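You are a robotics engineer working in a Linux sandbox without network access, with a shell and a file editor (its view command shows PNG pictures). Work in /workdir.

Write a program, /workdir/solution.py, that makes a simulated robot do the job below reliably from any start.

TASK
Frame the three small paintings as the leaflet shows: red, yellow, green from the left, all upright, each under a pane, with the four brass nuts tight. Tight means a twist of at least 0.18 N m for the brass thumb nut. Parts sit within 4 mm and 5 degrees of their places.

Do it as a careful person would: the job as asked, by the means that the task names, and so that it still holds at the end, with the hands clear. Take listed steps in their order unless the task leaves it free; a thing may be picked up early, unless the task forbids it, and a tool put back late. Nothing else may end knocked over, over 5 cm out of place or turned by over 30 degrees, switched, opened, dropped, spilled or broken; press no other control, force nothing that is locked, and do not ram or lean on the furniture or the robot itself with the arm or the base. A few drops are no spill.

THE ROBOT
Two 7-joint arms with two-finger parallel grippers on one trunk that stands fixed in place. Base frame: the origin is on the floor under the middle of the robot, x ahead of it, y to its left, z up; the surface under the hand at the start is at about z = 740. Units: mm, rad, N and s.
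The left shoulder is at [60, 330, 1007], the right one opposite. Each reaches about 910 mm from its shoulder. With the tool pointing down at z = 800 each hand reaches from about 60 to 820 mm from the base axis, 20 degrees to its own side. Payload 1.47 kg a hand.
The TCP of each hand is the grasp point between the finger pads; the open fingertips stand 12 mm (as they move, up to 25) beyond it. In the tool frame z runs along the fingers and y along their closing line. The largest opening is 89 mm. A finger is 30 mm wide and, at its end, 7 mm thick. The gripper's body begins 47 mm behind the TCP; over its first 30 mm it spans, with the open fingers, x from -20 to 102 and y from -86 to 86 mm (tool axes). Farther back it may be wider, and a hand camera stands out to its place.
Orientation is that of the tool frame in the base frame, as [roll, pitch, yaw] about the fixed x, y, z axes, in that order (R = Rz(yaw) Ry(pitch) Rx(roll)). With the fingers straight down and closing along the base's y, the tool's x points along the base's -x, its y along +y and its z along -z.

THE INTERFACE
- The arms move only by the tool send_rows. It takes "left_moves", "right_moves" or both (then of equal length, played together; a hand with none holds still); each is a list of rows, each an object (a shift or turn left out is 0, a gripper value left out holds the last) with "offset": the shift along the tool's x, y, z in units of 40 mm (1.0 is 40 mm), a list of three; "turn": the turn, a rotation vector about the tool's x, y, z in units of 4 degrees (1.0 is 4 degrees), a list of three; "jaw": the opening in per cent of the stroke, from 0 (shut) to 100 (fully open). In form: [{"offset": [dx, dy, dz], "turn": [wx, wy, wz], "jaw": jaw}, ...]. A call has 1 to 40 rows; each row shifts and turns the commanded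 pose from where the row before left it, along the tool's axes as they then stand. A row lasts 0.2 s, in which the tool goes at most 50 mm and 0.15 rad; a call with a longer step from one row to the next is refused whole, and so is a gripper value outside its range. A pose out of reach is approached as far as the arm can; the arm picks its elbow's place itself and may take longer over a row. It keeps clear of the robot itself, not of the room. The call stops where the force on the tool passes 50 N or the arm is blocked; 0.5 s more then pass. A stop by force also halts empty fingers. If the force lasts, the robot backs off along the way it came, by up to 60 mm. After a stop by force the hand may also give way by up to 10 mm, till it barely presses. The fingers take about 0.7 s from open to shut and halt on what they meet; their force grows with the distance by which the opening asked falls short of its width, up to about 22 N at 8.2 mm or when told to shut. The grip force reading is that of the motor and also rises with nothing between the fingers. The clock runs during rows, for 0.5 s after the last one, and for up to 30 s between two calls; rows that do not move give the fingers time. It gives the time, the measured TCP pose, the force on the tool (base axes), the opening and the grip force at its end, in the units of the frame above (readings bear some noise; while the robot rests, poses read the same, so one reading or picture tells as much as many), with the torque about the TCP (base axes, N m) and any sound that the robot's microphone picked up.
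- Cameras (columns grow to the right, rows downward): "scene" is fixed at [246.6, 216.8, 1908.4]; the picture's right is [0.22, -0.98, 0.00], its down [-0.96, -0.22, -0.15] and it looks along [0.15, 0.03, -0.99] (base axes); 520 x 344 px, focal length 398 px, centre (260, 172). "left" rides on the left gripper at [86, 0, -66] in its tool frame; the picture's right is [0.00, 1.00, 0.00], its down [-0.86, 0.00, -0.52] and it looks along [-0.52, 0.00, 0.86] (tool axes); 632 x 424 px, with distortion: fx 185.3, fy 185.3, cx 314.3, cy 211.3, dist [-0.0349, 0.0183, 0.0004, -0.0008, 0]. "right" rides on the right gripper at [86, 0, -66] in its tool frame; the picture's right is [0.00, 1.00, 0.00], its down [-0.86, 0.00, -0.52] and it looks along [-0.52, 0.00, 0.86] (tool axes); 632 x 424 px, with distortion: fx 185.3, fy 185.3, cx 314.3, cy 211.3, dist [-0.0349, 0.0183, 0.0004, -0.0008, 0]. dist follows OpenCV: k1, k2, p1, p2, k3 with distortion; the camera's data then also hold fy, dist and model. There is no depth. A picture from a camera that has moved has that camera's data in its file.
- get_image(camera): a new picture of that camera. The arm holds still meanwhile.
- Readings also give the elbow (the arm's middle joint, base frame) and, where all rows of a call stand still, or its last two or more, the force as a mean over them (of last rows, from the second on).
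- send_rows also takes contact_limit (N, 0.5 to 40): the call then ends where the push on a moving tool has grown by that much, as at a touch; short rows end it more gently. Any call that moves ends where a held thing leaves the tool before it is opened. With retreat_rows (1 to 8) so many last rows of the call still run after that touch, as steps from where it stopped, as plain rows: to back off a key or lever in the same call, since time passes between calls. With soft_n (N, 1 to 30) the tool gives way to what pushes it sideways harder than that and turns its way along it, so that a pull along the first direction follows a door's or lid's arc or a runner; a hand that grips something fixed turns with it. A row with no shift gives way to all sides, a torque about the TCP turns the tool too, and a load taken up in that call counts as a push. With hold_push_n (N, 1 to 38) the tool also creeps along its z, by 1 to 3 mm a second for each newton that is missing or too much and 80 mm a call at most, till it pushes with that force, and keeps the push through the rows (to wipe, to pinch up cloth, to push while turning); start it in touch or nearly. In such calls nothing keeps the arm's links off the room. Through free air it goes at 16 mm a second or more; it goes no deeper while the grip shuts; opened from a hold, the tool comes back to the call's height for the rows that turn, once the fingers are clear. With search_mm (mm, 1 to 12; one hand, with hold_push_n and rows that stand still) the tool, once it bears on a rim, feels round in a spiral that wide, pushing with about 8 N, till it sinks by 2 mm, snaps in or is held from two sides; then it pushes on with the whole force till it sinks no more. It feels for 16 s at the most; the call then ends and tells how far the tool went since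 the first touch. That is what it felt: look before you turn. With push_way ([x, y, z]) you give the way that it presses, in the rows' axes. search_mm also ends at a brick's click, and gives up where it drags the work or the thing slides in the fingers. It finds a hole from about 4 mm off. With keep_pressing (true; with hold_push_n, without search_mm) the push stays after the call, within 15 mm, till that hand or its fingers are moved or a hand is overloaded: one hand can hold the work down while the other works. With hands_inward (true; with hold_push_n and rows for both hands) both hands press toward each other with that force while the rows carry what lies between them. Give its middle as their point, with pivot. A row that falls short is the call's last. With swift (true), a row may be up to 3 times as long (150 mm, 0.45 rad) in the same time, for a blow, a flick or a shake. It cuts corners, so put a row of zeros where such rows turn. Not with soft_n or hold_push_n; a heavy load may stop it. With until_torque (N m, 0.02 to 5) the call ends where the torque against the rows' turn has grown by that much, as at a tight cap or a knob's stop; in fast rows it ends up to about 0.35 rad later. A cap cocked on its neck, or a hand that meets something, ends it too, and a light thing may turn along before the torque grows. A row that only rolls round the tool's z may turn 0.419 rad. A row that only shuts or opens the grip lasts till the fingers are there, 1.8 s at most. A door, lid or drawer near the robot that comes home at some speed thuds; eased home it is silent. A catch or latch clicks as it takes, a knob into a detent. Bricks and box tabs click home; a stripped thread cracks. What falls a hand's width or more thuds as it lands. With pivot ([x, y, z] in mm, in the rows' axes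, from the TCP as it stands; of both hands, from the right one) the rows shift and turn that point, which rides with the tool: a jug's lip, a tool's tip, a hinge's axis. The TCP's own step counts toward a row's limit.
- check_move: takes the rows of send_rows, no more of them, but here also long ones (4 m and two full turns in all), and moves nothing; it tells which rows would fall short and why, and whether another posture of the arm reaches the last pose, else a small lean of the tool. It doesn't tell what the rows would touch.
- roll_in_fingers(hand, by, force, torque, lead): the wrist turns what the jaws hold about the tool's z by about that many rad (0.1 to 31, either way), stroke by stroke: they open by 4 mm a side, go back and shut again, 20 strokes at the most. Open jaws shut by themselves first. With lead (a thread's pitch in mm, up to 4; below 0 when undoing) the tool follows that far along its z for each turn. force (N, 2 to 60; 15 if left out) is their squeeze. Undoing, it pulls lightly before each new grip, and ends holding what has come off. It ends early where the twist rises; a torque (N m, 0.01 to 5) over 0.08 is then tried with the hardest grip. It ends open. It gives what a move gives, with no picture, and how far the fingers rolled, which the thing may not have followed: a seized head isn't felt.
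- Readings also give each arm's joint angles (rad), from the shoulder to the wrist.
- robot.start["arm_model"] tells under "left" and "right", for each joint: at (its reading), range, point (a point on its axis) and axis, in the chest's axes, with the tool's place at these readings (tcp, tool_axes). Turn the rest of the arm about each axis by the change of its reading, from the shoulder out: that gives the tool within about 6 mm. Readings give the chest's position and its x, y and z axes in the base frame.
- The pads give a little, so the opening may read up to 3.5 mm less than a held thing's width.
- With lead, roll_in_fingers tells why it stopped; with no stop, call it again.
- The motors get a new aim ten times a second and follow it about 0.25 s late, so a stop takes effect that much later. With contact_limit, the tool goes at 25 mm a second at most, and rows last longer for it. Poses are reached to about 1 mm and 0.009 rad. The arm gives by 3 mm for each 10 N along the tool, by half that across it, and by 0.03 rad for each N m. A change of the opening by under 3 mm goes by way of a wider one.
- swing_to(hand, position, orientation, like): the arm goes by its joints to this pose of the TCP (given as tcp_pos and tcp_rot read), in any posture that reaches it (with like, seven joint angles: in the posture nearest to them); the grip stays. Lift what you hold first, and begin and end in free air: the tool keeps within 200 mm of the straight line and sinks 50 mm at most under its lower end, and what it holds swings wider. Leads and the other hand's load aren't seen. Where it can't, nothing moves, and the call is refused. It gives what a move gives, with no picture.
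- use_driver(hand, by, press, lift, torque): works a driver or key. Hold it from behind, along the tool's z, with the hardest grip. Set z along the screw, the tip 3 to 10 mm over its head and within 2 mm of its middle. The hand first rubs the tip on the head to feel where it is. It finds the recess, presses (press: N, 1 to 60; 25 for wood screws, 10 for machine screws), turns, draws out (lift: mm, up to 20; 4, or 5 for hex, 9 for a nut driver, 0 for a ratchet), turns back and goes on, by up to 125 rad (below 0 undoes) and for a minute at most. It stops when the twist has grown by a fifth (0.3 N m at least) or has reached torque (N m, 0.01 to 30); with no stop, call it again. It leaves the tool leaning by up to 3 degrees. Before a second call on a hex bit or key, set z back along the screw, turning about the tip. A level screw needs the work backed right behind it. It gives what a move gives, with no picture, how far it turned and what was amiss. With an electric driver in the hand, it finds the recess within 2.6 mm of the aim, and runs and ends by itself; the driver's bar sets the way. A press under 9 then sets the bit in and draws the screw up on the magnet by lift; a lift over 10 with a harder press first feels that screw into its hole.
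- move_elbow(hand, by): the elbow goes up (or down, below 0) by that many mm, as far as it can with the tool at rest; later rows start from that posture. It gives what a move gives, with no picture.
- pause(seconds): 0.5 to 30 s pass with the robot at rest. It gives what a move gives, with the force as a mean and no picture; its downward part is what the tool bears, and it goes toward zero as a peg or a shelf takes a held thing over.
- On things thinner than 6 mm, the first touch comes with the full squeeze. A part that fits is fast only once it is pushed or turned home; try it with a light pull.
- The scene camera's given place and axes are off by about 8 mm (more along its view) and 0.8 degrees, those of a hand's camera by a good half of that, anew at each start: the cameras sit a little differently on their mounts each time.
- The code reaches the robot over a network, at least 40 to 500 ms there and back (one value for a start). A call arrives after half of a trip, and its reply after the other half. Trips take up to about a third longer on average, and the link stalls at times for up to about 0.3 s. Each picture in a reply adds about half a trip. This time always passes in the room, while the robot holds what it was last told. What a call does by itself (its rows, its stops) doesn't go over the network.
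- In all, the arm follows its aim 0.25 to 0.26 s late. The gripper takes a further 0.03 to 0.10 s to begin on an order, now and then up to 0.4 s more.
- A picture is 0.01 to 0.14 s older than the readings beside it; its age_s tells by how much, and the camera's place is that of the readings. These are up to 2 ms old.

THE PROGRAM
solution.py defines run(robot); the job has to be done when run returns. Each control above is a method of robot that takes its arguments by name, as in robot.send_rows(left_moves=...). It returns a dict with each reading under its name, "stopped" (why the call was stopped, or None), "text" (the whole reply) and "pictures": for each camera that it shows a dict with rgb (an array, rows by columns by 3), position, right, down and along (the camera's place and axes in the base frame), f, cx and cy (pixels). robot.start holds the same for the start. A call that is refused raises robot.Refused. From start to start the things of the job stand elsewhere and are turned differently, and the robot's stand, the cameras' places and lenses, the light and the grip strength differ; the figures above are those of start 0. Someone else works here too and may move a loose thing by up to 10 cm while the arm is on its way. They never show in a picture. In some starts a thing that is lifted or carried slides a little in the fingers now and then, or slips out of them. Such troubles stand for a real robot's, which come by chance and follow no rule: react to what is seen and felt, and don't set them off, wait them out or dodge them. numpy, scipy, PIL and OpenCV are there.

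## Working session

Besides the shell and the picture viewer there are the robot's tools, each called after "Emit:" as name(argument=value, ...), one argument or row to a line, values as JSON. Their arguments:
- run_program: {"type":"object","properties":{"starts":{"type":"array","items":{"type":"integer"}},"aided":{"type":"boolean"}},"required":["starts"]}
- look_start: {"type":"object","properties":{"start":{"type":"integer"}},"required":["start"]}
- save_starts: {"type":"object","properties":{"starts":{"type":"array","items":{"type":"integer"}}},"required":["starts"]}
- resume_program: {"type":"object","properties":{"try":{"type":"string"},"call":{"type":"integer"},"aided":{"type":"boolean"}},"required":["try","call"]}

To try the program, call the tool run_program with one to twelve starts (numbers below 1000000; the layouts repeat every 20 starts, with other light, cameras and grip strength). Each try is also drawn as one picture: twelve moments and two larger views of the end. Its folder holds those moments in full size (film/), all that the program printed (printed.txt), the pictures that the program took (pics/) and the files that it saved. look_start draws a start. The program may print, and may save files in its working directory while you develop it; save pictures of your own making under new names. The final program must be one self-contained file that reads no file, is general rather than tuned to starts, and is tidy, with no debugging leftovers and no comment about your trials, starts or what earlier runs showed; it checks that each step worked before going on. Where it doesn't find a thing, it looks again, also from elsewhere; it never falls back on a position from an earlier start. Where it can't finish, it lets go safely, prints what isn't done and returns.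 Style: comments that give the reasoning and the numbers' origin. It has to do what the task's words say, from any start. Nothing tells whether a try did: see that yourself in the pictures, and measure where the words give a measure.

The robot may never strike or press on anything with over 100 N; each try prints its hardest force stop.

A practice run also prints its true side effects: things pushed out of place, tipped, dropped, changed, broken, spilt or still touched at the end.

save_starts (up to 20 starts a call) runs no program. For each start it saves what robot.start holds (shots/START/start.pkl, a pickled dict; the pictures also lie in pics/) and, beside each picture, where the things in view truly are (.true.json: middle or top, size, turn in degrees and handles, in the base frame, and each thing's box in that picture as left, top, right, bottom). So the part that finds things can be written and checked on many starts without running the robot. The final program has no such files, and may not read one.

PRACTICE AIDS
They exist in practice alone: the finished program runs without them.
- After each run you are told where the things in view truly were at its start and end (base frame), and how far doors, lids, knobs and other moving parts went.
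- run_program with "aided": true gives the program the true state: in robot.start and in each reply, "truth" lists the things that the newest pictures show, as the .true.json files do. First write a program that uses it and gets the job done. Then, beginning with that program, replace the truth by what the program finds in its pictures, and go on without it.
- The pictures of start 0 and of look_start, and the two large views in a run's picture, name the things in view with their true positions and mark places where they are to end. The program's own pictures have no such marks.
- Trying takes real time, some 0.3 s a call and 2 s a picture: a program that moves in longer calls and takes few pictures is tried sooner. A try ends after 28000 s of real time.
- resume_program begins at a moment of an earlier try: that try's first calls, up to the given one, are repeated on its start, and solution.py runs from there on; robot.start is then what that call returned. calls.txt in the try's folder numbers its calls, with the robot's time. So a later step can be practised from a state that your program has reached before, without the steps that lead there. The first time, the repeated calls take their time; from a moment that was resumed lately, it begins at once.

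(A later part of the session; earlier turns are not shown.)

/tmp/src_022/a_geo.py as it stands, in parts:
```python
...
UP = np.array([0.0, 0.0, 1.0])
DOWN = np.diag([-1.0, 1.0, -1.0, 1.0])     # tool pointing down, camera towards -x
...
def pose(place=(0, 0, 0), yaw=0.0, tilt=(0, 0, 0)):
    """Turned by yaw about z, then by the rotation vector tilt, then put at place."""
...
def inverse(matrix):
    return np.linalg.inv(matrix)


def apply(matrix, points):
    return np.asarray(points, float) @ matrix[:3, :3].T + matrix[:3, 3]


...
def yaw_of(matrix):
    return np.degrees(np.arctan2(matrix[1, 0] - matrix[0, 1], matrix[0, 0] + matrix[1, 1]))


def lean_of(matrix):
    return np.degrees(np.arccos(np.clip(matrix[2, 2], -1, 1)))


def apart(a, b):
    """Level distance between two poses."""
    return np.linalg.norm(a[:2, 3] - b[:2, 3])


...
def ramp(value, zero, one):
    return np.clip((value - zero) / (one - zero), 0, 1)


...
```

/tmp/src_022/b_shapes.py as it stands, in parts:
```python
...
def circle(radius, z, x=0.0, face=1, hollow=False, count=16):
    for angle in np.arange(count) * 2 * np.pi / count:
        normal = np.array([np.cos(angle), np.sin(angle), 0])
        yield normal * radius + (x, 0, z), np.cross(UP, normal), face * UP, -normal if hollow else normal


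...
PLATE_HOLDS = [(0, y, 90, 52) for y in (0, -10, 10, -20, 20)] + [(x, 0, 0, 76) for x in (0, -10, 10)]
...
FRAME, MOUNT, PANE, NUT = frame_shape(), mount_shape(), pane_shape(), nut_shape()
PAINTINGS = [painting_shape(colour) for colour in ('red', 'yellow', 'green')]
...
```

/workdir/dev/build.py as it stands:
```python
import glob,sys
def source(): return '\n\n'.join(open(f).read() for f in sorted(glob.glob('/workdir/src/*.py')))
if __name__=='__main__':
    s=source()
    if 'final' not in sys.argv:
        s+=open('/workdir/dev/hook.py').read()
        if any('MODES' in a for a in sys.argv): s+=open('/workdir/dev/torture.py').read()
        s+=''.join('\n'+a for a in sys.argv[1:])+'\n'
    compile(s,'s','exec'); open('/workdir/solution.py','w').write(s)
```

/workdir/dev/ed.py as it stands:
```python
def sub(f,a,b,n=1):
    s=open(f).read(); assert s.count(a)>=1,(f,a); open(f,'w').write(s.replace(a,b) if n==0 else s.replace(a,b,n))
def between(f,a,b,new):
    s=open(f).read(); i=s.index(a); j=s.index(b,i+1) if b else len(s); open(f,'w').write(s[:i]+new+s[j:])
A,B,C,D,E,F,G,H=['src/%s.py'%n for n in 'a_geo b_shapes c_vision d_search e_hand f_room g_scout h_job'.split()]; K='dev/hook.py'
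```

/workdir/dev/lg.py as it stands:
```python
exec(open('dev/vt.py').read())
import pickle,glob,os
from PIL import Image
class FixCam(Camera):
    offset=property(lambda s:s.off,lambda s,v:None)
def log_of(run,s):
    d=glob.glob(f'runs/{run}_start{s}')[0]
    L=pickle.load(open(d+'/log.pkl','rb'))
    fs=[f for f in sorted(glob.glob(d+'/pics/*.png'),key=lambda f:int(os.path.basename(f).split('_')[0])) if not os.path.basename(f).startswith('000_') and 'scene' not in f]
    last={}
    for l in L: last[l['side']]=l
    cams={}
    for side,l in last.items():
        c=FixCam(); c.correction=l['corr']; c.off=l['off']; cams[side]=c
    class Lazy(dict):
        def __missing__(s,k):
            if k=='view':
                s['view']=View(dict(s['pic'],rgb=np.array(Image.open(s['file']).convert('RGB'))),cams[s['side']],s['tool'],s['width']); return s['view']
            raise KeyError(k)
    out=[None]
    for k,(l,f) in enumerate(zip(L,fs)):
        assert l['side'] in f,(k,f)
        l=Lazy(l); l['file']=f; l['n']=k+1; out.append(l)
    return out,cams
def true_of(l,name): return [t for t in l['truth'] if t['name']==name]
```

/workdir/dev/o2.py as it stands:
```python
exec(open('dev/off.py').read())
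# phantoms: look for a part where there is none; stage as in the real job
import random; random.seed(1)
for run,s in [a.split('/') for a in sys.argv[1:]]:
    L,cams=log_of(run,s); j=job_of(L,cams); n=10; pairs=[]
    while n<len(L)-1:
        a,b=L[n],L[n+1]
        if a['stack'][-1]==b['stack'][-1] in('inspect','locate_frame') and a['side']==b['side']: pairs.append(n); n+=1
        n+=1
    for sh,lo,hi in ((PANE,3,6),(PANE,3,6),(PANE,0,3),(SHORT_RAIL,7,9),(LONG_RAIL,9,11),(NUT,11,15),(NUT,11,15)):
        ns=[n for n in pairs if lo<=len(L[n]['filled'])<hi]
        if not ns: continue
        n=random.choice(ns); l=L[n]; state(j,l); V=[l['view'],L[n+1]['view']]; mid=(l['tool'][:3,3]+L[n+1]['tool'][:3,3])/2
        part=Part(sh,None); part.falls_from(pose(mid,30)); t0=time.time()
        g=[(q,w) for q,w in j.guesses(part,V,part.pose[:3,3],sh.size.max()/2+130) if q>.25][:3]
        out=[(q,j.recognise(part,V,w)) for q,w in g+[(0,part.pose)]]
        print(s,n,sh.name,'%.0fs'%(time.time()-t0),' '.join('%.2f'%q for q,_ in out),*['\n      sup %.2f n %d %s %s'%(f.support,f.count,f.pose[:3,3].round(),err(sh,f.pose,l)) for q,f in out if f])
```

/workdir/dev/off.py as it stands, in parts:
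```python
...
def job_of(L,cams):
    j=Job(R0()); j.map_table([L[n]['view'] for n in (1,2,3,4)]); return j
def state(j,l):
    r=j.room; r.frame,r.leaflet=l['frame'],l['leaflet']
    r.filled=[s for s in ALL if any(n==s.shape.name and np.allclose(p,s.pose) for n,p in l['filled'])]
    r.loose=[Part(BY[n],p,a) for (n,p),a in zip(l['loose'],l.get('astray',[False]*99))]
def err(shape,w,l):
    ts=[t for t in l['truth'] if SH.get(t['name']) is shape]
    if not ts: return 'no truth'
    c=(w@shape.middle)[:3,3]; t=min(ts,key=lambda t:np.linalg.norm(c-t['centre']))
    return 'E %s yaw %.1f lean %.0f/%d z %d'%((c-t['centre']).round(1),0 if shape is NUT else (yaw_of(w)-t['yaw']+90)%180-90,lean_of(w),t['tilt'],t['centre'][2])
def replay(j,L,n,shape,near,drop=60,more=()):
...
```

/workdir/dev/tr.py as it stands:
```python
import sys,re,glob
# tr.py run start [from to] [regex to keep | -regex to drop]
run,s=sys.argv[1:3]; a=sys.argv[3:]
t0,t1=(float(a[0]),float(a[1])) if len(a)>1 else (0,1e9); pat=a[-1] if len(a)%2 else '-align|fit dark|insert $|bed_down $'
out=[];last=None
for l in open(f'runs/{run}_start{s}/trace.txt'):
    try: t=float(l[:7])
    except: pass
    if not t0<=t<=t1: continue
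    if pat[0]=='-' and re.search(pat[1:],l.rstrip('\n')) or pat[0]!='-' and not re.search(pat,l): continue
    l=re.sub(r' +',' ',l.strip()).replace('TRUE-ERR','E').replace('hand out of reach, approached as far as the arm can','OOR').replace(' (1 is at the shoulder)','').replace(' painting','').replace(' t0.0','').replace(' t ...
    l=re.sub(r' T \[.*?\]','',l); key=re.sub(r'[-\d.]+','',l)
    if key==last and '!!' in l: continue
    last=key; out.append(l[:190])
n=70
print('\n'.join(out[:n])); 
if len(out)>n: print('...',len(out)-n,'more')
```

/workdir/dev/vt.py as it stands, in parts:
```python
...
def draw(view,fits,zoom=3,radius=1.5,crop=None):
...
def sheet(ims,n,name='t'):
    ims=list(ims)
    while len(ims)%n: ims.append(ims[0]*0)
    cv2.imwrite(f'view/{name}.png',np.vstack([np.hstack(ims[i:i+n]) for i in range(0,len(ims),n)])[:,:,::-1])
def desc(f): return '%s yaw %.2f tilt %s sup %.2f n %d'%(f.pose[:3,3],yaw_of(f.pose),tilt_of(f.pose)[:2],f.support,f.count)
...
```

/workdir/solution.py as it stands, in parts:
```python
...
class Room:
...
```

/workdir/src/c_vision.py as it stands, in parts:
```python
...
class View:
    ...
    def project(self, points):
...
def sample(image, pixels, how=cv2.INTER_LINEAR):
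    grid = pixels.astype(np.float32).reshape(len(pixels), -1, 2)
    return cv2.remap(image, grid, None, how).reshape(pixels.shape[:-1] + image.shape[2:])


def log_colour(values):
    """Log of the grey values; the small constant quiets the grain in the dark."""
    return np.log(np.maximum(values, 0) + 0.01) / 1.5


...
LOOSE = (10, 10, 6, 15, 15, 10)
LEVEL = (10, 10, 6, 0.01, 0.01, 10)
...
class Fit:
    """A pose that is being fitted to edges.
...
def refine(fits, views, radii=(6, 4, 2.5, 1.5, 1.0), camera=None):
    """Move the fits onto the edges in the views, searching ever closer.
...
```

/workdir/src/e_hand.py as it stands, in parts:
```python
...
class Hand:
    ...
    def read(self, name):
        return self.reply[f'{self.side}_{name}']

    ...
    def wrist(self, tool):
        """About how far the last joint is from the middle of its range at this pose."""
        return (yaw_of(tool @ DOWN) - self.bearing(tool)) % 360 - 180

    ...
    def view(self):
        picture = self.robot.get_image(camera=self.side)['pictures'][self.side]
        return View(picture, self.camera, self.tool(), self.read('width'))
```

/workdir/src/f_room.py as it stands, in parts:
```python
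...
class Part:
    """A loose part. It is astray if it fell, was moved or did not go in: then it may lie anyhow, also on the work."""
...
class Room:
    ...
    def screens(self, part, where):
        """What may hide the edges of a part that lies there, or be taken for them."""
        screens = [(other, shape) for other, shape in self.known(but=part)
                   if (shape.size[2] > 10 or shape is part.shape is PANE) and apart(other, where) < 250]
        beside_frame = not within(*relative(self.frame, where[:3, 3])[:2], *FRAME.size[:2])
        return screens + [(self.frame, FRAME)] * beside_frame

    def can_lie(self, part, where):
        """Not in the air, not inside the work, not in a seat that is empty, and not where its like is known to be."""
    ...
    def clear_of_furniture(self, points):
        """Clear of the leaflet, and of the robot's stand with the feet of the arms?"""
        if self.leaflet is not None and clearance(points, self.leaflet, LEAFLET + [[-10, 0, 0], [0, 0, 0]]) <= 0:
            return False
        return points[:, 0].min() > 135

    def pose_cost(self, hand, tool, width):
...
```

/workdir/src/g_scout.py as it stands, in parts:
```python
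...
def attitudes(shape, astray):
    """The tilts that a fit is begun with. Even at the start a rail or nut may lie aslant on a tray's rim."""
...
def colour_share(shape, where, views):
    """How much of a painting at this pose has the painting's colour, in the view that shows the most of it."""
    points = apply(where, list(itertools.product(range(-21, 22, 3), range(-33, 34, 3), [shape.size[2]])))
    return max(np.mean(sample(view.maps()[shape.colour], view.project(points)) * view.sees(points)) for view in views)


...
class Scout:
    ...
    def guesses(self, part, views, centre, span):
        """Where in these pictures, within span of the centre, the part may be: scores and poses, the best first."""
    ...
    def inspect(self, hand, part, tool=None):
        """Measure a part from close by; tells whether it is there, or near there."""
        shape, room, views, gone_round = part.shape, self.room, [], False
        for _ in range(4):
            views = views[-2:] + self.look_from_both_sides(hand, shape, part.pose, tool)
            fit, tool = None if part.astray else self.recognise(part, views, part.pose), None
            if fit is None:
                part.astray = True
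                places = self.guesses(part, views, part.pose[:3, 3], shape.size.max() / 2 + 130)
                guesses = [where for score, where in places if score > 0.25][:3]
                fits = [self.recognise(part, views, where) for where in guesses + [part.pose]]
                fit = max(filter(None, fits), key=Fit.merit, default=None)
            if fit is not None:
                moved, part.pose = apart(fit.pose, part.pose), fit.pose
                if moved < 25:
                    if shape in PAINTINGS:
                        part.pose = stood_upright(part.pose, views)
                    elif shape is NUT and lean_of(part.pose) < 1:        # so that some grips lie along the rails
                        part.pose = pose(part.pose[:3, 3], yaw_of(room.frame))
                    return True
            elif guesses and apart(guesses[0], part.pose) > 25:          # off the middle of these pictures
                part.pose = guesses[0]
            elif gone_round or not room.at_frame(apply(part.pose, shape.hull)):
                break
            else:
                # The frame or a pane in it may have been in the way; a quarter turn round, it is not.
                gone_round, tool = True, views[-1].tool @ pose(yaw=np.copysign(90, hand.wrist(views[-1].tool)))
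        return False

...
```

```bash
cd /workdir && export OMP_NUM_THREADS=1 OPENBLAS_NUM_THREADS=1 && cat > /tmp/e3.py <<'EOF'
exec(open('dev/ed.py').read())
between(G,'def attitudes(','def colour_share(','''def attitudes(shape, astray):
    """The turns that a fit is begun with. Even at the start a rail or nut may lie aslant on a tray's rim."""
    # One side may rest on something up to 35 mm high.
    pitch, roll = np.minimum(18, 2000 / shape.size[:2])
    tilts = [(0, 0, 0)]
    if astray or shape.colour in ('wood', 'brass'):
        tilts += [(-roll, 0, 0), (roll, 0, 0)]
    if astray or shape is NUT:
        tilts += [(0, -pitch, 0), (0, pitch, 0)]
    turns = [pose(tilt=tilt) for tilt in tilts]
    if astray and shape.colour == 'wood':            # on its side
        turns += [pose(tilt=(tilt, 0, 0)) for tilt in (-90, 90)]
    if astray and shape is NUT:                      # on its back or on its side
        turns += [turn @ pose(tilt=(180, 0, 0)) for turn in turns]
        turns += [pose(yaw=yaw) @ pose(tilt=(90, 0, 0)) for yaw in range(0, 360, 30)]
    if astray and shape.holds is PLATE_HOLDS:        # standing against the frame, which may make it look square
        turns += [pose(tilt=(0, tilt, 0)) for tilt in (-55, 55)]
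        turns += [pose(yaw=yaw) @ pose(tilt=(48, 0, 0)) for yaw in range(0, 360, 90)]
    return turns


def measure(part, views, guess, screens):
    """The pose of a part near a rough one."""
    shape, middle = part.shape, guess @ part.shape.middle
    tries = []
    for rise, turn in itertools.product((0, -7, 7), attitudes(shape, part.astray)):
        start = pose(middle[:3, 3] + rise * UP, yaw_of(guess)) @ turn @ inverse(shape.middle)
        # A nut is too small to show a tilt of a few degrees, so it is taken to be level if that fits nearly as well.
        level = shape is NUT and abs(turn[2, 2]) > 0.999
        fit = refine([Fit(shape.edges, start, LEVEL if level else LOOSE, screens)], views, (9, 6, 4, 2.5, 1.5, 1.0))
        merit = fit.merit() + 0.1 * level
        if shape is NUT and lean_of(fit.pose) > 135:
            merit += 0.25 * shows_collar(fit.pose, views) - 0.1
        tries.append((merit, fit))
        if fit.support > 0.88 and not part.astray:
            break
    return max(tries, key=lambda item: item[0])[1]


def shows_collar(where, views):
    """How plainly (0 to 1) the rim of a nut's collar shows as a ring; the outline is much the same both ways up."""
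    rings = apply(where, [[s[0] for s in circle(radius, 0, count=36)] for radius in np.arange(7, 11.1, 0.5)])
    light = np.hstack([log_colour(sample(view.image, view.project(rings)))[..., :2].mean(2) for view in views])
    # Across the rim the log of the brightness bends by 0.2 or more; on the head's flat top by about 0.1 at most.
    return ramp(np.percentile(abs(light[4:] + light[:-4] - 2 * light[2:-2]).max(0), 70), 0.08, 0.2)


''')
EOF
python /tmp/e3.py; cat > dev/n5.py <<'EOF'
exec(open('dev/off.py').read())
# astray fits of nuts in every attitude
import random; random.seed(0)
for run,s in [a.split('/') for a in sys.argv[1:]]:
    L,cams=log_of(run,s); j=job_of(L,cams); n=10; seen=[]
    while n<len(L)-1:
        a,b=L[n],L[n+1]
        if a['stack'] and b['stack'] and a['stack'][-1]==b['stack'][-1]=='inspect' and a['side']==b['side']:
            mid=(a['tool'][:3,3]+b['tool'][:3,3])/2-pose(yaw=yaw_of(a['tool']@DOWN))[:3,:3]@(39,0,0)
            for t in true_of(a,'brass thumb nut'):
                if np.linalg.norm(mid[:2]-t['centre'][:2])>25 or t['centre'][2]>780 or t['tilt']<8 and random.random()<.6 or seen.count(t['centre'])>=(4 if t['tilt']>170 else 1): continue
                seen.append(t['centre']); state(j,a); r=j.room; near=pose((*t['centre'][:2],748)); V=[a['view'],b['view']]
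                r.loose=[p for p in r.loose if p.shape is not NUT or apart(p.pose,near)>40]; part=Part(NUT,near,True)
                g=min(j.guesses(part,V,near[:3,3],40)[:3],key=lambda g:apart(g[1],near)>12)[1]
                f=measure(part,V,g,r.screens(part,g))
                print(run,s,n,'sup %.2f n %d'%(f.support,f.count),err(NUT,f.pose,a),'' if r.can_lie(part,f.pose) else 'CANNOT','WRONG'*int(abs(lean_of(f.pose)-t['tilt'])>12),flush=True)
            a.pop('view',0); b.pop('view',0); n+=1
        n+=1
EOF
(timeout 570 python dev/n5.py 018/5 019/15 019/2 019/6 022/36 022/20 > /tmp/a.txt 2>&1 & timeout 570 python dev/n5.py 019/0 019/12 019/13 019/14 019/4 019/5 019/7 019/8 019/9 022/24 022/33 022/21 > /tmp/b.txt 2>&1; wait); cat /tmp/a.txt /tmp/b.txt
```

```text
018 5 66 sup 0.61 n 59 E [-0.2 -0.4  0.3] yaw 0.0 lean 0/0 z 747  
018 5 70 sup 0.69 n 65 E [ 0.2 -0.1  0. ] yaw 0.0 lean 0/0 z 753  
018 5 80 sup 0.64 n 59 E [-0.1  0.1 -0.9] yaw 0.0 lean 180/180 z 747  
018 5 109 sup 0.72 n 71 E [-0.1 -0.7 -0.1] yaw 0.0 lean 171/180 z 747  
018 5 129 sup 0.60 n 56 E [ 0.1  0.2 -0.2] yaw 0.0 lean 180/180 z 747  
018 5 131 sup 0.64 n 41 E [-0.7  0.1 -0.1] yaw 0.0 lean 180/180 z 747  
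019 15 18 sup 0.83 n 80 E [ 0.3 -0.6 -0.1] yaw 0.0 lean 180/180 z 747  
019 15 21 sup 0.80 n 81 E [-0.4 -0.1  0.1] yaw 0.0 lean 180/180 z 747  
019 2 13 sup 0.86 n 83 E [-0.1  0.1  0. ] yaw 0.0 lean 0/0 z 753  
019 2 16 sup 0.33 n 32 E [ 1.8 -2.1  1.5] yaw 0.0 lean 180/90 z 752  WRONG
019 2 31 sup 0.78 n 77 E [0.3 0.2 0.2] yaw 0.0 lean 180/180 z 747  
019 2 34 sup 0.77 n 74 E [ 0.1 -0.1  0. ] yaw 0.0 lean 180/180 z 747  
019 2 37 sup 0.77 n 78 E [-0.   0.2  0.3] yaw 0.0 lean 180/180 z 747  
019 2 40 sup 0.71 n 72 E [0.1 0.4 0.2] yaw 0.0 lean 180/180 z 747  
019 2 48 sup 0.80 n 77 E [-0.2 -0.4 -0.3] yaw 0.0 lean 3/0 z 772  
019 6 16 sup 0.72 n 61 E [-0.1 -0.1  0.4] yaw 0.0 lean 90/90 z 752  
019 6 19 sup 0.80 n 77 E [ 0.2 -0.4 -0.3] yaw 0.0 lean 0/0 z 747  
019 6 24 sup 0.86 n 83 E [ 0.3 -0.2 -0.3] yaw 0.0 lean 0/0 z 753  
019 6 29 sup 0.87 n 88 E [0.5 0.2 0.3] yaw 0.0 lean 180/180 z 747  
019 6 32 sup 0.72 n 58 E [ 0.3 -0.2  0.4] yaw 0.0 lean 90/90 z 752  
022 36 61 sup 0.87 n 83 E [-0.1  0.3 -0.1] yaw 0.0 lean 0/0 z 753  
022 36 64 sup 0.85 n 80 E [-0.5 -0.2 -0.5] yaw 0.0 lean 0/0 z 753  
022 36 68 sup 0.87 n 83 E [-0.7  0.2  0.1] yaw 0.0 lean 0/0 z 753  
022 36 73 sup 0.94 n 80 E [-0.6  0.3 -0. ] yaw 0.0 lean 51/51 z 752  
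022 20 64 sup 0.87 n 83 E [ 0.6 -0.2  0.2] yaw 0.0 lean 0/0 z 753  
022 20 72 sup 0.81 n 78 E [ 0.4 -0.2  0.4] yaw 0.0 lean 0/0 z 753  
022 20 76 sup 0.77 n 74 E [ 0.3 -0.3  0.3] yaw 0.0 lean 0/0 z 747  
019 13 13 sup 0.88 n 84 E [ 0.1 -0.2  0.2] yaw 0.0 lean 0/0 z 747  
019 13 18 sup 0.71 n 57 E [ 0.1  0.7 -0.2] yaw 0.0 lean 88/90 z 752  
019 13 21 sup 0.87 n 80 E [ 0.4 -0.1 -0.5] yaw 0.0 lean 0/0 z 747  
019 13 31 sup 0.93 n 79 E [-0.3  0.6  0.4] yaw 0.0 lean 153/153 z 752  
019 13 34 sup 0.74 n 59 E [-0.6  0.5 -0.2] yaw 0.0 lean 89/90 z 752  
019 13 47 sup 0.85 n 82 E [ 0.1 -0.5 -0.5] yaw 0.0 lean 25/24 z 750  
019 14 16 sup 0.63 n 62 E [ 0.  -0.1 -0.4] yaw 0.0 lean 89/90 z 752  
019 14 24 sup 0.85 n 81 E [-0.2  0.2 -0.5] yaw 0.0 lean 0/0 z 753  
019 5 16 sup 0.67 n 62 E [ 0.2  0.1 -0.4] yaw 0.0 lean 0/0 z 747  
019 5 27 sup 0.76 n 72 E [-0.1 -0.4  0.1] yaw 0.0 lean 0/0 z 747  
019 5 30 sup 0.54 n 52 E [ 0.  -0.1  0.3] yaw 0.0 lean 0/0 z 747  
019 5 43 sup 0.65 n 63 E [-0.4  0.7 -0.4] yaw 0.0 lean 0/0 z 747  
019 8 13 sup 0.81 n 78 E [0.5 0.3 0.2] yaw 0.0 lean 0/0 z 753  
019 8 16 sup 0.89 n 83 E [-0.5 -0.4 -0.3] yaw 0.0 lean 0/0 z 747  
019 8 21 sup 0.78 n 74 E [ 0.1  0.2 -0.3] yaw 0.0 lean 0/0 z 753  
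019 8 26 sup 0.72 n 60 E [-0.2  0.6 -1.7] yaw 0.0 lean 90/90 z 752  
019 8 42 sup 0.59 n 57 E [0.5 0.5 0.5] yaw 0.0 lean 0/0 z 747  
019 9 13 sup 0.88 n 84 E [0.2 0.6 0.7] yaw 0.0 lean 0/3 z 753  
019 9 16 sup 0.76 n 71 E [ 0.1 -0.2  0. ] yaw 0.0 lean 0/0 z 747  
022 24 70 sup 0.79 n 74 E [0.  0.3 0.1] yaw 0.0 lean 0/0 z 747  
022 24 74 sup 0.82 n 79 E [0.1 0.5 0. ] yaw 0.0 lean 0/0 z 753  
022 24 77 sup 0.86 n 82 E [-0.5  0.  -0.6] yaw 0.0 lean 0/0 z 753  
022 24 81 sup 0.85 n 82 E [ 0.2  0.  -0.4] yaw 0.0 lean 24/23 z 750  
022 24 84 sup 0.85 n 84 E [-0.1  0.7  0.5] yaw 0.0 lean 41/41 z 751  
022 33 72 sup 0.88 n 84 E [0.2 0.  0.6] yaw 0.0 lean 0/0 z 753  
022 33 80 sup 0.86 n 83 E [-0.1 -0.3  0.1] yaw 0.0 lean 24/23 z 750  
022 33 84 sup 0.76 n 73 E [-0.4  0.   0.4] yaw 0.0 lean 0/0 z 747  
022 21 81 sup 0.73 n 70 E [-0.3  0.1  0.1] yaw 0.0 lean 0/0 z 753  
022 21 89 sup 0.82 n 79 E [-0.1  0.6  0. ] yaw 0.0 lean 1/0 z 753  
022 21 94 sup 0.91 n 87 E [-0.1 -0.4 -0.2] yaw 0.0 lean 0/0 z 761  
```

```bash
cd /workdir && export OMP_NUM_THREADS=1 OPENBLAS_NUM_THREADS=1 && cat > /tmp/q.py <<'EOF'
exec(open('dev/off.py').read())
L,cams=log_of('019',2); print([[t['centre'],t['tilt']] for n in (16,17,18,19) for t in true_of(L[n],'brass thumb nut') if t['tilt']>20])
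L,cams=log_of('022',32); j=job_of(L,cams)
replay(j,L,23,PAINTINGS[1],pose((495,80,748),20)); replay(j,L,26,PAINTINGS[1],pose((493,92,748),-50)); replay(j,L,26,PAINTINGS[1],pose((493,92,748),-50),more=(23,24))
im=[cv2.resize(L[n]['view'].lens['rgb'],None,fx=1,fy=1) for n in (23,24,26,27)]; sheet(im,2)
EOF
python /tmp/q.py
```

```text
[[[470.0, -19.0, 752.0], 90], [[470.0, -19.0, 752.0], 90], [[470.0, -19.0, 752.0], 90], [[470.0, -19.0, 752.0], 90]]
    share 0.76
    guess 0.37 [492.  77.] -> sup 0.86 n 98 merit 0.76 E [-0.3  0.2  0.9] yaw 4.9 lean 43/43 z 772
    share 0.76
    guess 0.35 [506.  90.] -> sup 0.93 n 124 merit 0.84 E [-0.2  0.3  1. ] yaw 4.8 lean 44/43 z 772
    guess 0.00 [495.  80.] -> None
   9.2 s
    guess 0.44 [496.  92.] -> None
    guess 0.00 [493.  92.] -> None
   6.5 s
    share 0.77
    guess 0.39 [496.  86.] -> sup 0.95 n 266 merit 0.90 E [-0.5  0.3  0.7] yaw 4.9 lean 43/43 z 772
    share 0.77
    guess 0.37 [505. 100.] -> sup 0.95 n 266 merit 0.90 E [-0.5  0.3  0.7] yaw 4.9 lean 43/43 z 772
    guess 0.00 [493.  92.] -> None
   14.7 s
```

View /workdir/view/t.png

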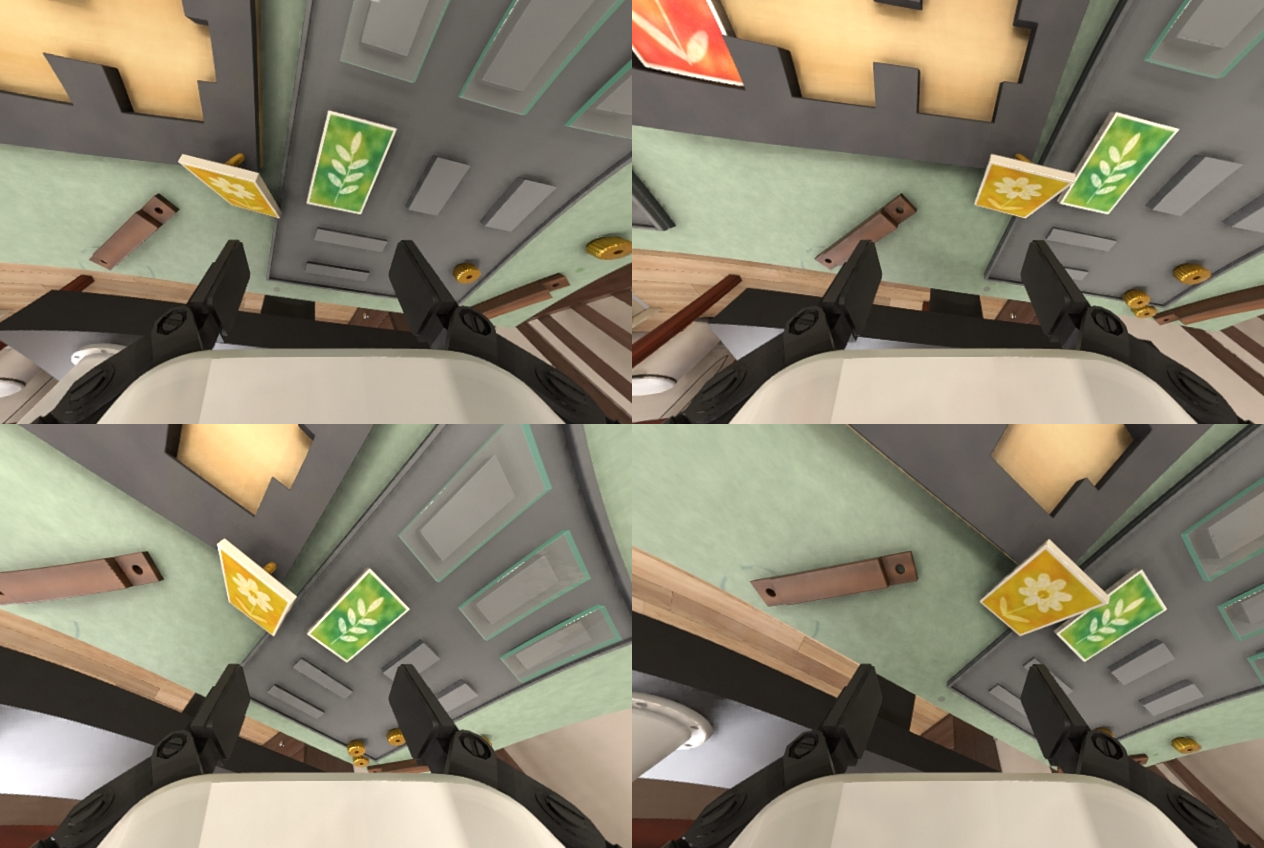

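```bash
cd /workdir && export OMP_NUM_THREADS=1 OPENBLAS_NUM_THREADS=1 && cat > /tmp/q.py <<'EOF'
exec(open('dev/off.py').read())
L,cams=log_of('019',2); j=job_of(L,cams); n=16; state(j,L[n]); r=j.room; near=pose((470,-19,748)); V=[L[n]['view'],L[n+1]['view']]
r.loose=[p for p in r.loose if p.shape is not NUT or apart(p.pose,near)>40]; part=Part(NUT,near,True)
print([(p.shape.name,p.pose[:3,3].round()) for p in r.loose if apart(p.pose,near)<120])
fs=[]
for sc,g in j.guesses(part,V,near[:3,3],143)[:3]:
    f=measure(part,V,g,r.screens(part,g)); print(sc,g[:3,3],desc(f),err(NUT,f.pose,L[n])); fs.append(f)
best=max((refine([Fit(NUT.edges,pose((470,-19,752),yaw)@pose(tilt=(90,0,0))@inverse(NUT.middle),LOOSE)],V,(4,2.5,1.5,1)) for yaw in range(0,360,10)),key=Fit.merit)
print(desc(best),err(NUT,best.pose,L[n]))
sheet([draw(v,[best],8,crop=(500,400)) for v in V],2)
EOF
python /tmp/q.py; python dev/tr.py 019 2 100 190 | cut -c1-160 | head -30
```

```text
[('green painting', array([483., -88., 751.])), ('short rail', array([ 408., -118.,  743.]))]
0.8655935525894165 [471.  -19.5 742. ] [472.11 -21.35 760.17] yaw -84.50 tilt [ 128.07 -126.49] sup 0.29 n 28 E [ 2.1 -2.4  1.2] yaw 0.0 lean 180/90 z 752
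0.3871062099933624 [462.  -34.5 782. ] [459.7  -35.74 795.8 ] yaw -158.46 tilt [  32.52 -177.04] sup 0.12 n 11 E [-10.3 -16.7  36.8] yaw 0.0 lean 180/90 z 752
0.36413174867630005 [483.  -9. 782.] [479.37 -12.1  777.79] yaw -174.67 tilt [ -8.35 179.81] sup 0.14 n 14 E [ 9.4  6.9 18.8] yaw 0.0 lean 180/90 z 752
[464.61 -13.76 750.53] yaw 43.87 tilt [63.68 64.78] sup 0.61 n 40 E [-0.4  0.3 -1.6] yaw 0.0 lean 91/90 z 752
101.0 measure # [13, 14] (406.8 -229.9 746.1 y4.5) sup 0.86 n 83 E [-0.2 0.1 0.1] yaw 0.0
101.0 pick left cost 0.0 grip (0.0 0.0 29.0 y180.0) goal (450.0 0.0 740.0 y0.0) RELAY j 26
106.4 untwist left [0.005, -0.506, -0.614, 2.395, -0.309, 1.187, -0.426]
114.6 fit brass # [15] sup 0.82 n 40 moved [0.18 0.26 0.01] [ 0.04 -0.11 0.02]
119.1 feel -> left -1.9 of 12.0 tips 748.4 part F [0.4, -0.9, 0.1]
120.1 jaw -> 0: w 24.9 f 25 tips 747.5 F [0.3, 0.3, -0.2]
121.3 TOSS (436.9 11.1 800.6 y139.7 t48.2)
123.7 untwist left [0.574, 0.853, 0.759, 1.175, -0.572, 1.316, 0.918]
131.6 jaw -> 37: w 37.2 f 0 tips 772.8 F [0.0, 0.5, 0.4]
132.8 fill ===== nut [-133. -60. 42.]
132.8 inspect left nut (455.0 -0.4 748.0 y-40.2)
139.5 measure* # [16, 17] (464.5 -13.3 748.5 y11.4 t88.3) sup 0.57 n 37 E [-0.6 0.6 -3.3] yaw 0.0 tilt 90
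139.5 measure* # [16, 17] (468.3 -10.9 764.2 y14.6 t92.3) sup 0.32 n 21 E [ 3.2 3.1 11.9] yaw 0.0 tilt 90
139.5 measure* # [16, 17] (461.0 -34.4 798.6 y-2.5 t102.3) sup 0.25 n 22 E [-8.6 -8.5 45.1] yaw 0.0 tilt 90
139.5 measure* # [16, 17] (464.3 -11.9 739.8 y-45.5 t106.1) sup 0.20 n 20 E [-10.4 11.8 -14.1] yaw 0.0 tilt 90
168.1 untwist left [0.209, 0.124, 0.524, 2.15, -0.073, 0.885, -0.791]
171.2 measure* # [18, 19] (465.2 -13.5 752.7 y-52.0 t90.8) sup 0.71 n 60 E [0.2 0.6 0.6] yaw 0.0 tilt 90
171.2 measure* # [18, 19] (488.1 -31.7 794.8 y29.5 t98.0) sup 0.32 n 21 E [ 17.9 -19.7 41.8] yaw 0.0 tilt 90
171.2 measure* # [18, 19] (466.7 -27.8 758.0 y-11.3 t82.8) sup 0.28 n 28 E [-10.2 -8.5 6.9] yaw 0.0 tilt 90
171.2 measure* # [18, 19] (465.2 -13.6 752.8 y-53.0 t90.8) sup 0.71 n 57 E [0.2 0.5 0.7] yaw 0.0 tilt 90
171.2 pick left cost 0.3 grip (-20.4 -2.6 6.6 y-172.6 t68.0) goal (429.2 13.2 754.7 y-30.0 t22.0) RELAY j 26
```

View /workdir/view/t.png

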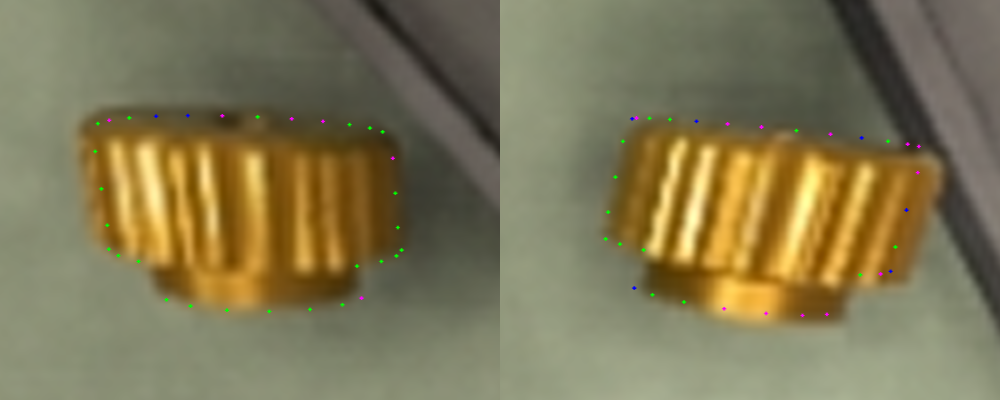

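```bash
cd /workdir && export OMP_NUM_THREADS=1 OPENBLAS_NUM_THREADS=1 && cat > /tmp/e4.py <<'EOF'
exec(open('dev/ed.py').read())
sub(G,'''        merit = fit.merit() + 0.1 * level
        if shape is NUT and lean_of(fit.pose) > 135:
            merit += 0.25 * shows_collar(fit.pose, views) - 0.1
''','''        merit = fit.merit() * (1.15 if level else 1)
        if shape is NUT and lean_of(fit.pose) > 135:
            merit *= 0.8 + 0.45 * shows_collar(fit.pose, views)
''')
between(G,'''            elif guesses and apart(guesses[0]''','''        return False

    def search(''','''            elif guesses and apart(guesses[0], part.pose) > 25:          # it lies off the middle of these pictures
                part.pose = guesses[0]
            elif guesses and not gone_round:
                # Something of its colour is there, but maybe edge on or half hidden: look from another side.
                gone_round, tool = True, views[-1].tool @ pose(yaw=np.copysign(90, hand.wrist(views[-1].tool)))
            else:
                break
''')
EOF
python /tmp/e4.py; (timeout 570 python dev/n5.py 018/5 019/15 019/2 019/6 022/36 022/20 > /tmp/a.txt 2>&1 & timeout 570 python dev/n5.py 019/0 019/12 019/13 019/14 019/4 019/5 019/7 019/8 019/9 022/24 022/33 022/21 > /tmp/b.txt 2>&1; wait); cat /tmp/a.txt /tmp/b.txt | grep -v "lean 0/0"; cat /tmp/a.txt /tmp/b.txt | wc -l
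```

```text
018 5 80 sup 0.64 n 59 E [-0.1  0.1 -0.9] yaw 0.0 lean 180/180 z 747  
018 5 109 sup 0.72 n 71 E [-0.1 -0.7 -0.1] yaw 0.0 lean 171/180 z 747  
018 5 129 sup 0.60 n 56 E [ 0.1  0.2 -0.2] yaw 0.0 lean 180/180 z 747  
018 5 131 sup 0.64 n 41 E [-0.7  0.1 -0.1] yaw 0.0 lean 180/180 z 747  
019 15 18 sup 0.83 n 80 E [ 0.3 -0.6 -0.1] yaw 0.0 lean 180/180 z 747  
019 15 21 sup 0.80 n 81 E [-0.4 -0.1  0.1] yaw 0.0 lean 180/180 z 747  
019 2 16 sup 0.58 n 39 E [-0.8  0.4 -3.4] yaw 0.0 lean 90/90 z 752 CANNOT 
019 2 31 sup 0.78 n 77 E [0.3 0.2 0.2] yaw 0.0 lean 180/180 z 747  
019 2 34 sup 0.77 n 74 E [ 0.1 -0.1  0. ] yaw 0.0 lean 180/180 z 747  
019 2 37 sup 0.77 n 78 E [-0.   0.2  0.3] yaw 0.0 lean 180/180 z 747  
019 2 40 sup 0.71 n 72 E [0.1 0.4 0.2] yaw 0.0 lean 180/180 z 747  
019 2 48 sup 0.80 n 77 E [-0.2 -0.4 -0.3] yaw 0.0 lean 3/0 z 772  
019 6 16 sup 0.72 n 61 E [-0.1 -0.1  0.4] yaw 0.0 lean 90/90 z 752  
019 6 29 sup 0.87 n 88 E [0.5 0.2 0.3] yaw 0.0 lean 180/180 z 747  
019 6 32 sup 0.72 n 58 E [ 0.3 -0.2  0.4] yaw 0.0 lean 90/90 z 752  
022 36 73 sup 0.94 n 80 E [-0.6  0.3 -0. ] yaw 0.0 lean 51/51 z 752  
019 13 18 sup 0.71 n 57 E [ 0.1  0.7 -0.2] yaw 0.0 lean 88/90 z 752  
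019 13 31 sup 0.93 n 79 E [-0.3  0.6  0.4] yaw 0.0 lean 153/153 z 752  
019 13 34 sup 0.74 n 59 E [-0.6  0.5 -0.2] yaw 0.0 lean 89/90 z 752  
019 13 47 sup 0.85 n 82 E [ 0.1 -0.5 -0.5] yaw 0.0 lean 25/24 z 750  
019 14 16 sup 0.63 n 62 E [ 0.  -0.1 -0.4] yaw 0.0 lean 89/90 z 752  
019 8 26 sup 0.72 n 60 E [-0.2  0.6 -1.7] yaw 0.0 lean 90/90 z 752  
019 9 13 sup 0.88 n 84 E [0.2 0.6 0.7] yaw 0.0 lean 0/3 z 753  
022 24 81 sup 0.85 n 82 E [ 0.2  0.  -0.4] yaw 0.0 lean 24/23 z 750  
022 24 84 sup 0.85 n 84 E [-0.1  0.7  0.5] yaw 0.0 lean 41/41 z 751  
022 33 80 sup 0.86 n 83 E [-0.1 -0.3  0.1] yaw 0.0 lean 24/23 z 750  
022 21 89 sup 0.82 n 79 E [-0.1  0.6  0. ] yaw 0.0 lean 1/0 z 753  
57
```

```bash
cd /workdir && export OMP_NUM_THREADS=1 OPENBLAS_NUM_THREADS=1 && (timeout 560 python dev/o2.py 022/20 022/21 022/22 > /tmp/a.txt 2>&1 & timeout 560 python dev/o2.py 022/27 022/33 018/9 > /tmp/b.txt 2>&1; wait); cut -c1-150 /tmp/a.txt /tmp/b.txt
```

```text
20 25 pane 16s 0.43 0.39 0.36 0.00
20 33 pane 11s 0.33 0.00 
      sup 0.69 n 53 [ 595. -208.  755.] E [ 0.4 -0.1  0.7] yaw 0.8 lean 1/0 z 756
20 13 pane 17s 0.39 0.32 0.32 0.00 
      sup 0.56 n 48 [ 456. -207.  766.] E [-138.6    1.8   11.9] yaw 0.1 lean 15/0 z 756
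20 50 short rail 5s 0.00
20 54 long rail 7s 0.00
20 76 nut 8s 0.00
20 76 nut 7s 0.00
21 48 pane 8s 0.00
21 48 pane 8s 0.00
21 20 pane 8s 0.00
21 56 short rail 9s 0.34 0.32 0.32 0.00
21 68 long rail 7s 0.00
21 74 nut 9s 0.00
21 92 nut 31s 0.99 0.95 0.85 0.00 
      sup 0.83 n 44 [ 588. -175.  753.] E [-0.2 -0.8 -0.6] yaw 0.0 lean 0/0 z 761 
      sup 0.77 n 44 [ 590. -165.  761.] E [1.9 9.  7.3] yaw 0.0 lean 0/0 z 761
22 29 pane 15s 0.31 0.30 0.28 0.00
22 33 pane 11s 0.29 0.00 
      sup 0.64 n 46 [ 592. -262.  756.] E [ 1.8 -0.3  2.2] yaw 0.6 lean 2/0 z 756
22 13 pane 16s 0.35 0.34 0.31 0.00
22 50 short rail 11s 0.34 0.32 0.32 0.00
22 58 long rail 7s 0.00
22 66 nut 8s 0.00
22 62 nut 8s 0.00
27 29 pane 16s 0.48 0.47 0.44 0.00 
      sup 0.98 n 46 [ 641. -262.  754.] E [-0.4 -0.2 -0.4] yaw 0.3 lean 0/0 z 756
27 37 pane 16s 0.36 0.35 0.34 0.00 
      sup 0.97 n 113 [ 596. -124.  756.] E [ 0.5 -0.1 -0.1] yaw -0.2 lean 23/23 z 758 
      sup 0.94 n 99 [ 596. -124.  757.] E [1.1 0.  0.5] yaw -0.4 lean 23/23 z 758
27 13 pane 17s 0.32 0.31 0.30 0.00
27 56 short rail 4s 0.00
27 60 long rail 8s 0.00
27 80 nut 8s 0.00
27 88 nut 9s 0.00
33 39 pane 15s 0.56 0.43 0.40 0.00 
      sup 0.96 n 77 [ 690. -212.  753.] E [-0.5 -0.  -0.7] yaw 0.3 lean 0/0 z 756 
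      sup 0.97 n 70 [ 690. -212.  754.] E [-0.3  0.1 -0.4] yaw 0.3 lean 0/0 z 756
33 39 pane 15s 0.56 0.43 0.40 0.00 
      sup 0.96 n 77 [ 690. -212.  753.] E [-0.5 -0.  -0.7] yaw 0.3 lean 0/0 z 756 
      sup 0.97 n 70 [ 690. -212.  754.] E [-0.3  0.1 -0.4] yaw 0.3 lean 0/0 z 756
33 24 pane 17s 0.26 0.26 0.25 0.00
33 55 short rail 7s 0.26 0.00
33 63 long rail 8s 0.00
33 84 nut 7s 0.00
33 72 nut 8s 0.00
9 29 pane 16s 0.39 0.37 0.35 0.00 
      sup 0.79 n 53 [ 587. -123.  751.] E [-2.7  2.1 -3.3] yaw -0.7 lean 2/0 z 756
9 29 pane 16s 0.39 0.37 0.35 0.00 
      sup 0.79 n 53 [ 587. -123.  751.] E [-2.7  2.1 -3.3] yaw -0.7 lean 2/0 z 756
9 21 pane 11s 0.27 0.00
9 41 short rail 9s 0.38 0.28 0.00
9 53 long rail 7s 0.00
9 73 nut 34s 0.68 0.68 0.67 0.00
9 70 nut 32s 0.67 0.66 0.66 0.00
```

```bash
cd /workdir && tail -8 /tmp/solution_022.py 2>/dev/null; ls runs/022_start35 | head; tail -5 runs/022_start35/solution.py 2>/dev/null; python dev/build.py "MODES=['full','edge']; LIMIT=3300" "def pick_mode(self):
    key = round(sum(self.robot.start['left_tcp_pos']) * 10)
    return 'edge' if key in (16328, 15652) else 'full' if key in (16827, 16121) else MODES[key % 2]" && tail -4 solution.py && rm -rf /tmp/src_023 && cp -r src /tmp/src_023
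```

```text
calls.txt
film
film.png
log.pkl
pics
printed.txt
solution.py
trace.txt
_do = Job.do; Job.do = do
def pick_mode(self): return RNG.choice(MODES)

MODES=0; LIMIT=3300
def pick_mode(self): return 'edge' if min(abs(sum(self.robot.start['left_tcp_pos'])*10-k) for k in (16328,17085,16873,15652))<8 else 'full'
MODES=['full','edge']; LIMIT=3300
def pick_mode(self):
    key = round(sum(self.robot.start['left_tcp_pos']) * 10)
    return 'edge' if key in (16328, 15652) else 'full' if key in (16827, 16121) else MODES[key % 2]
```

```bash
cd /workdir && python dev/build.py "MODES=['full','edge']; LIMIT=3300" "def pick_mode(self):
    key = round(sum(self.robot.start['left_tcp_pos']) * 10)
    near = lambda *keys: min(abs(key - k) for k in keys) < 8
    return 'edge' if near(16328, 15652) else 'full' if near(16827, 16121) else MODES[key % 2]" && tail -3 solution.py
```

```text
    key = round(sum(self.robot.start['left_tcp_pos']) * 10)
    near = lambda *keys: min(abs(key - k) for k in keys) < 8
    return 'edge' if near(16328, 15652) else 'full' if near(16827, 16121) else MODES[key % 2]
```

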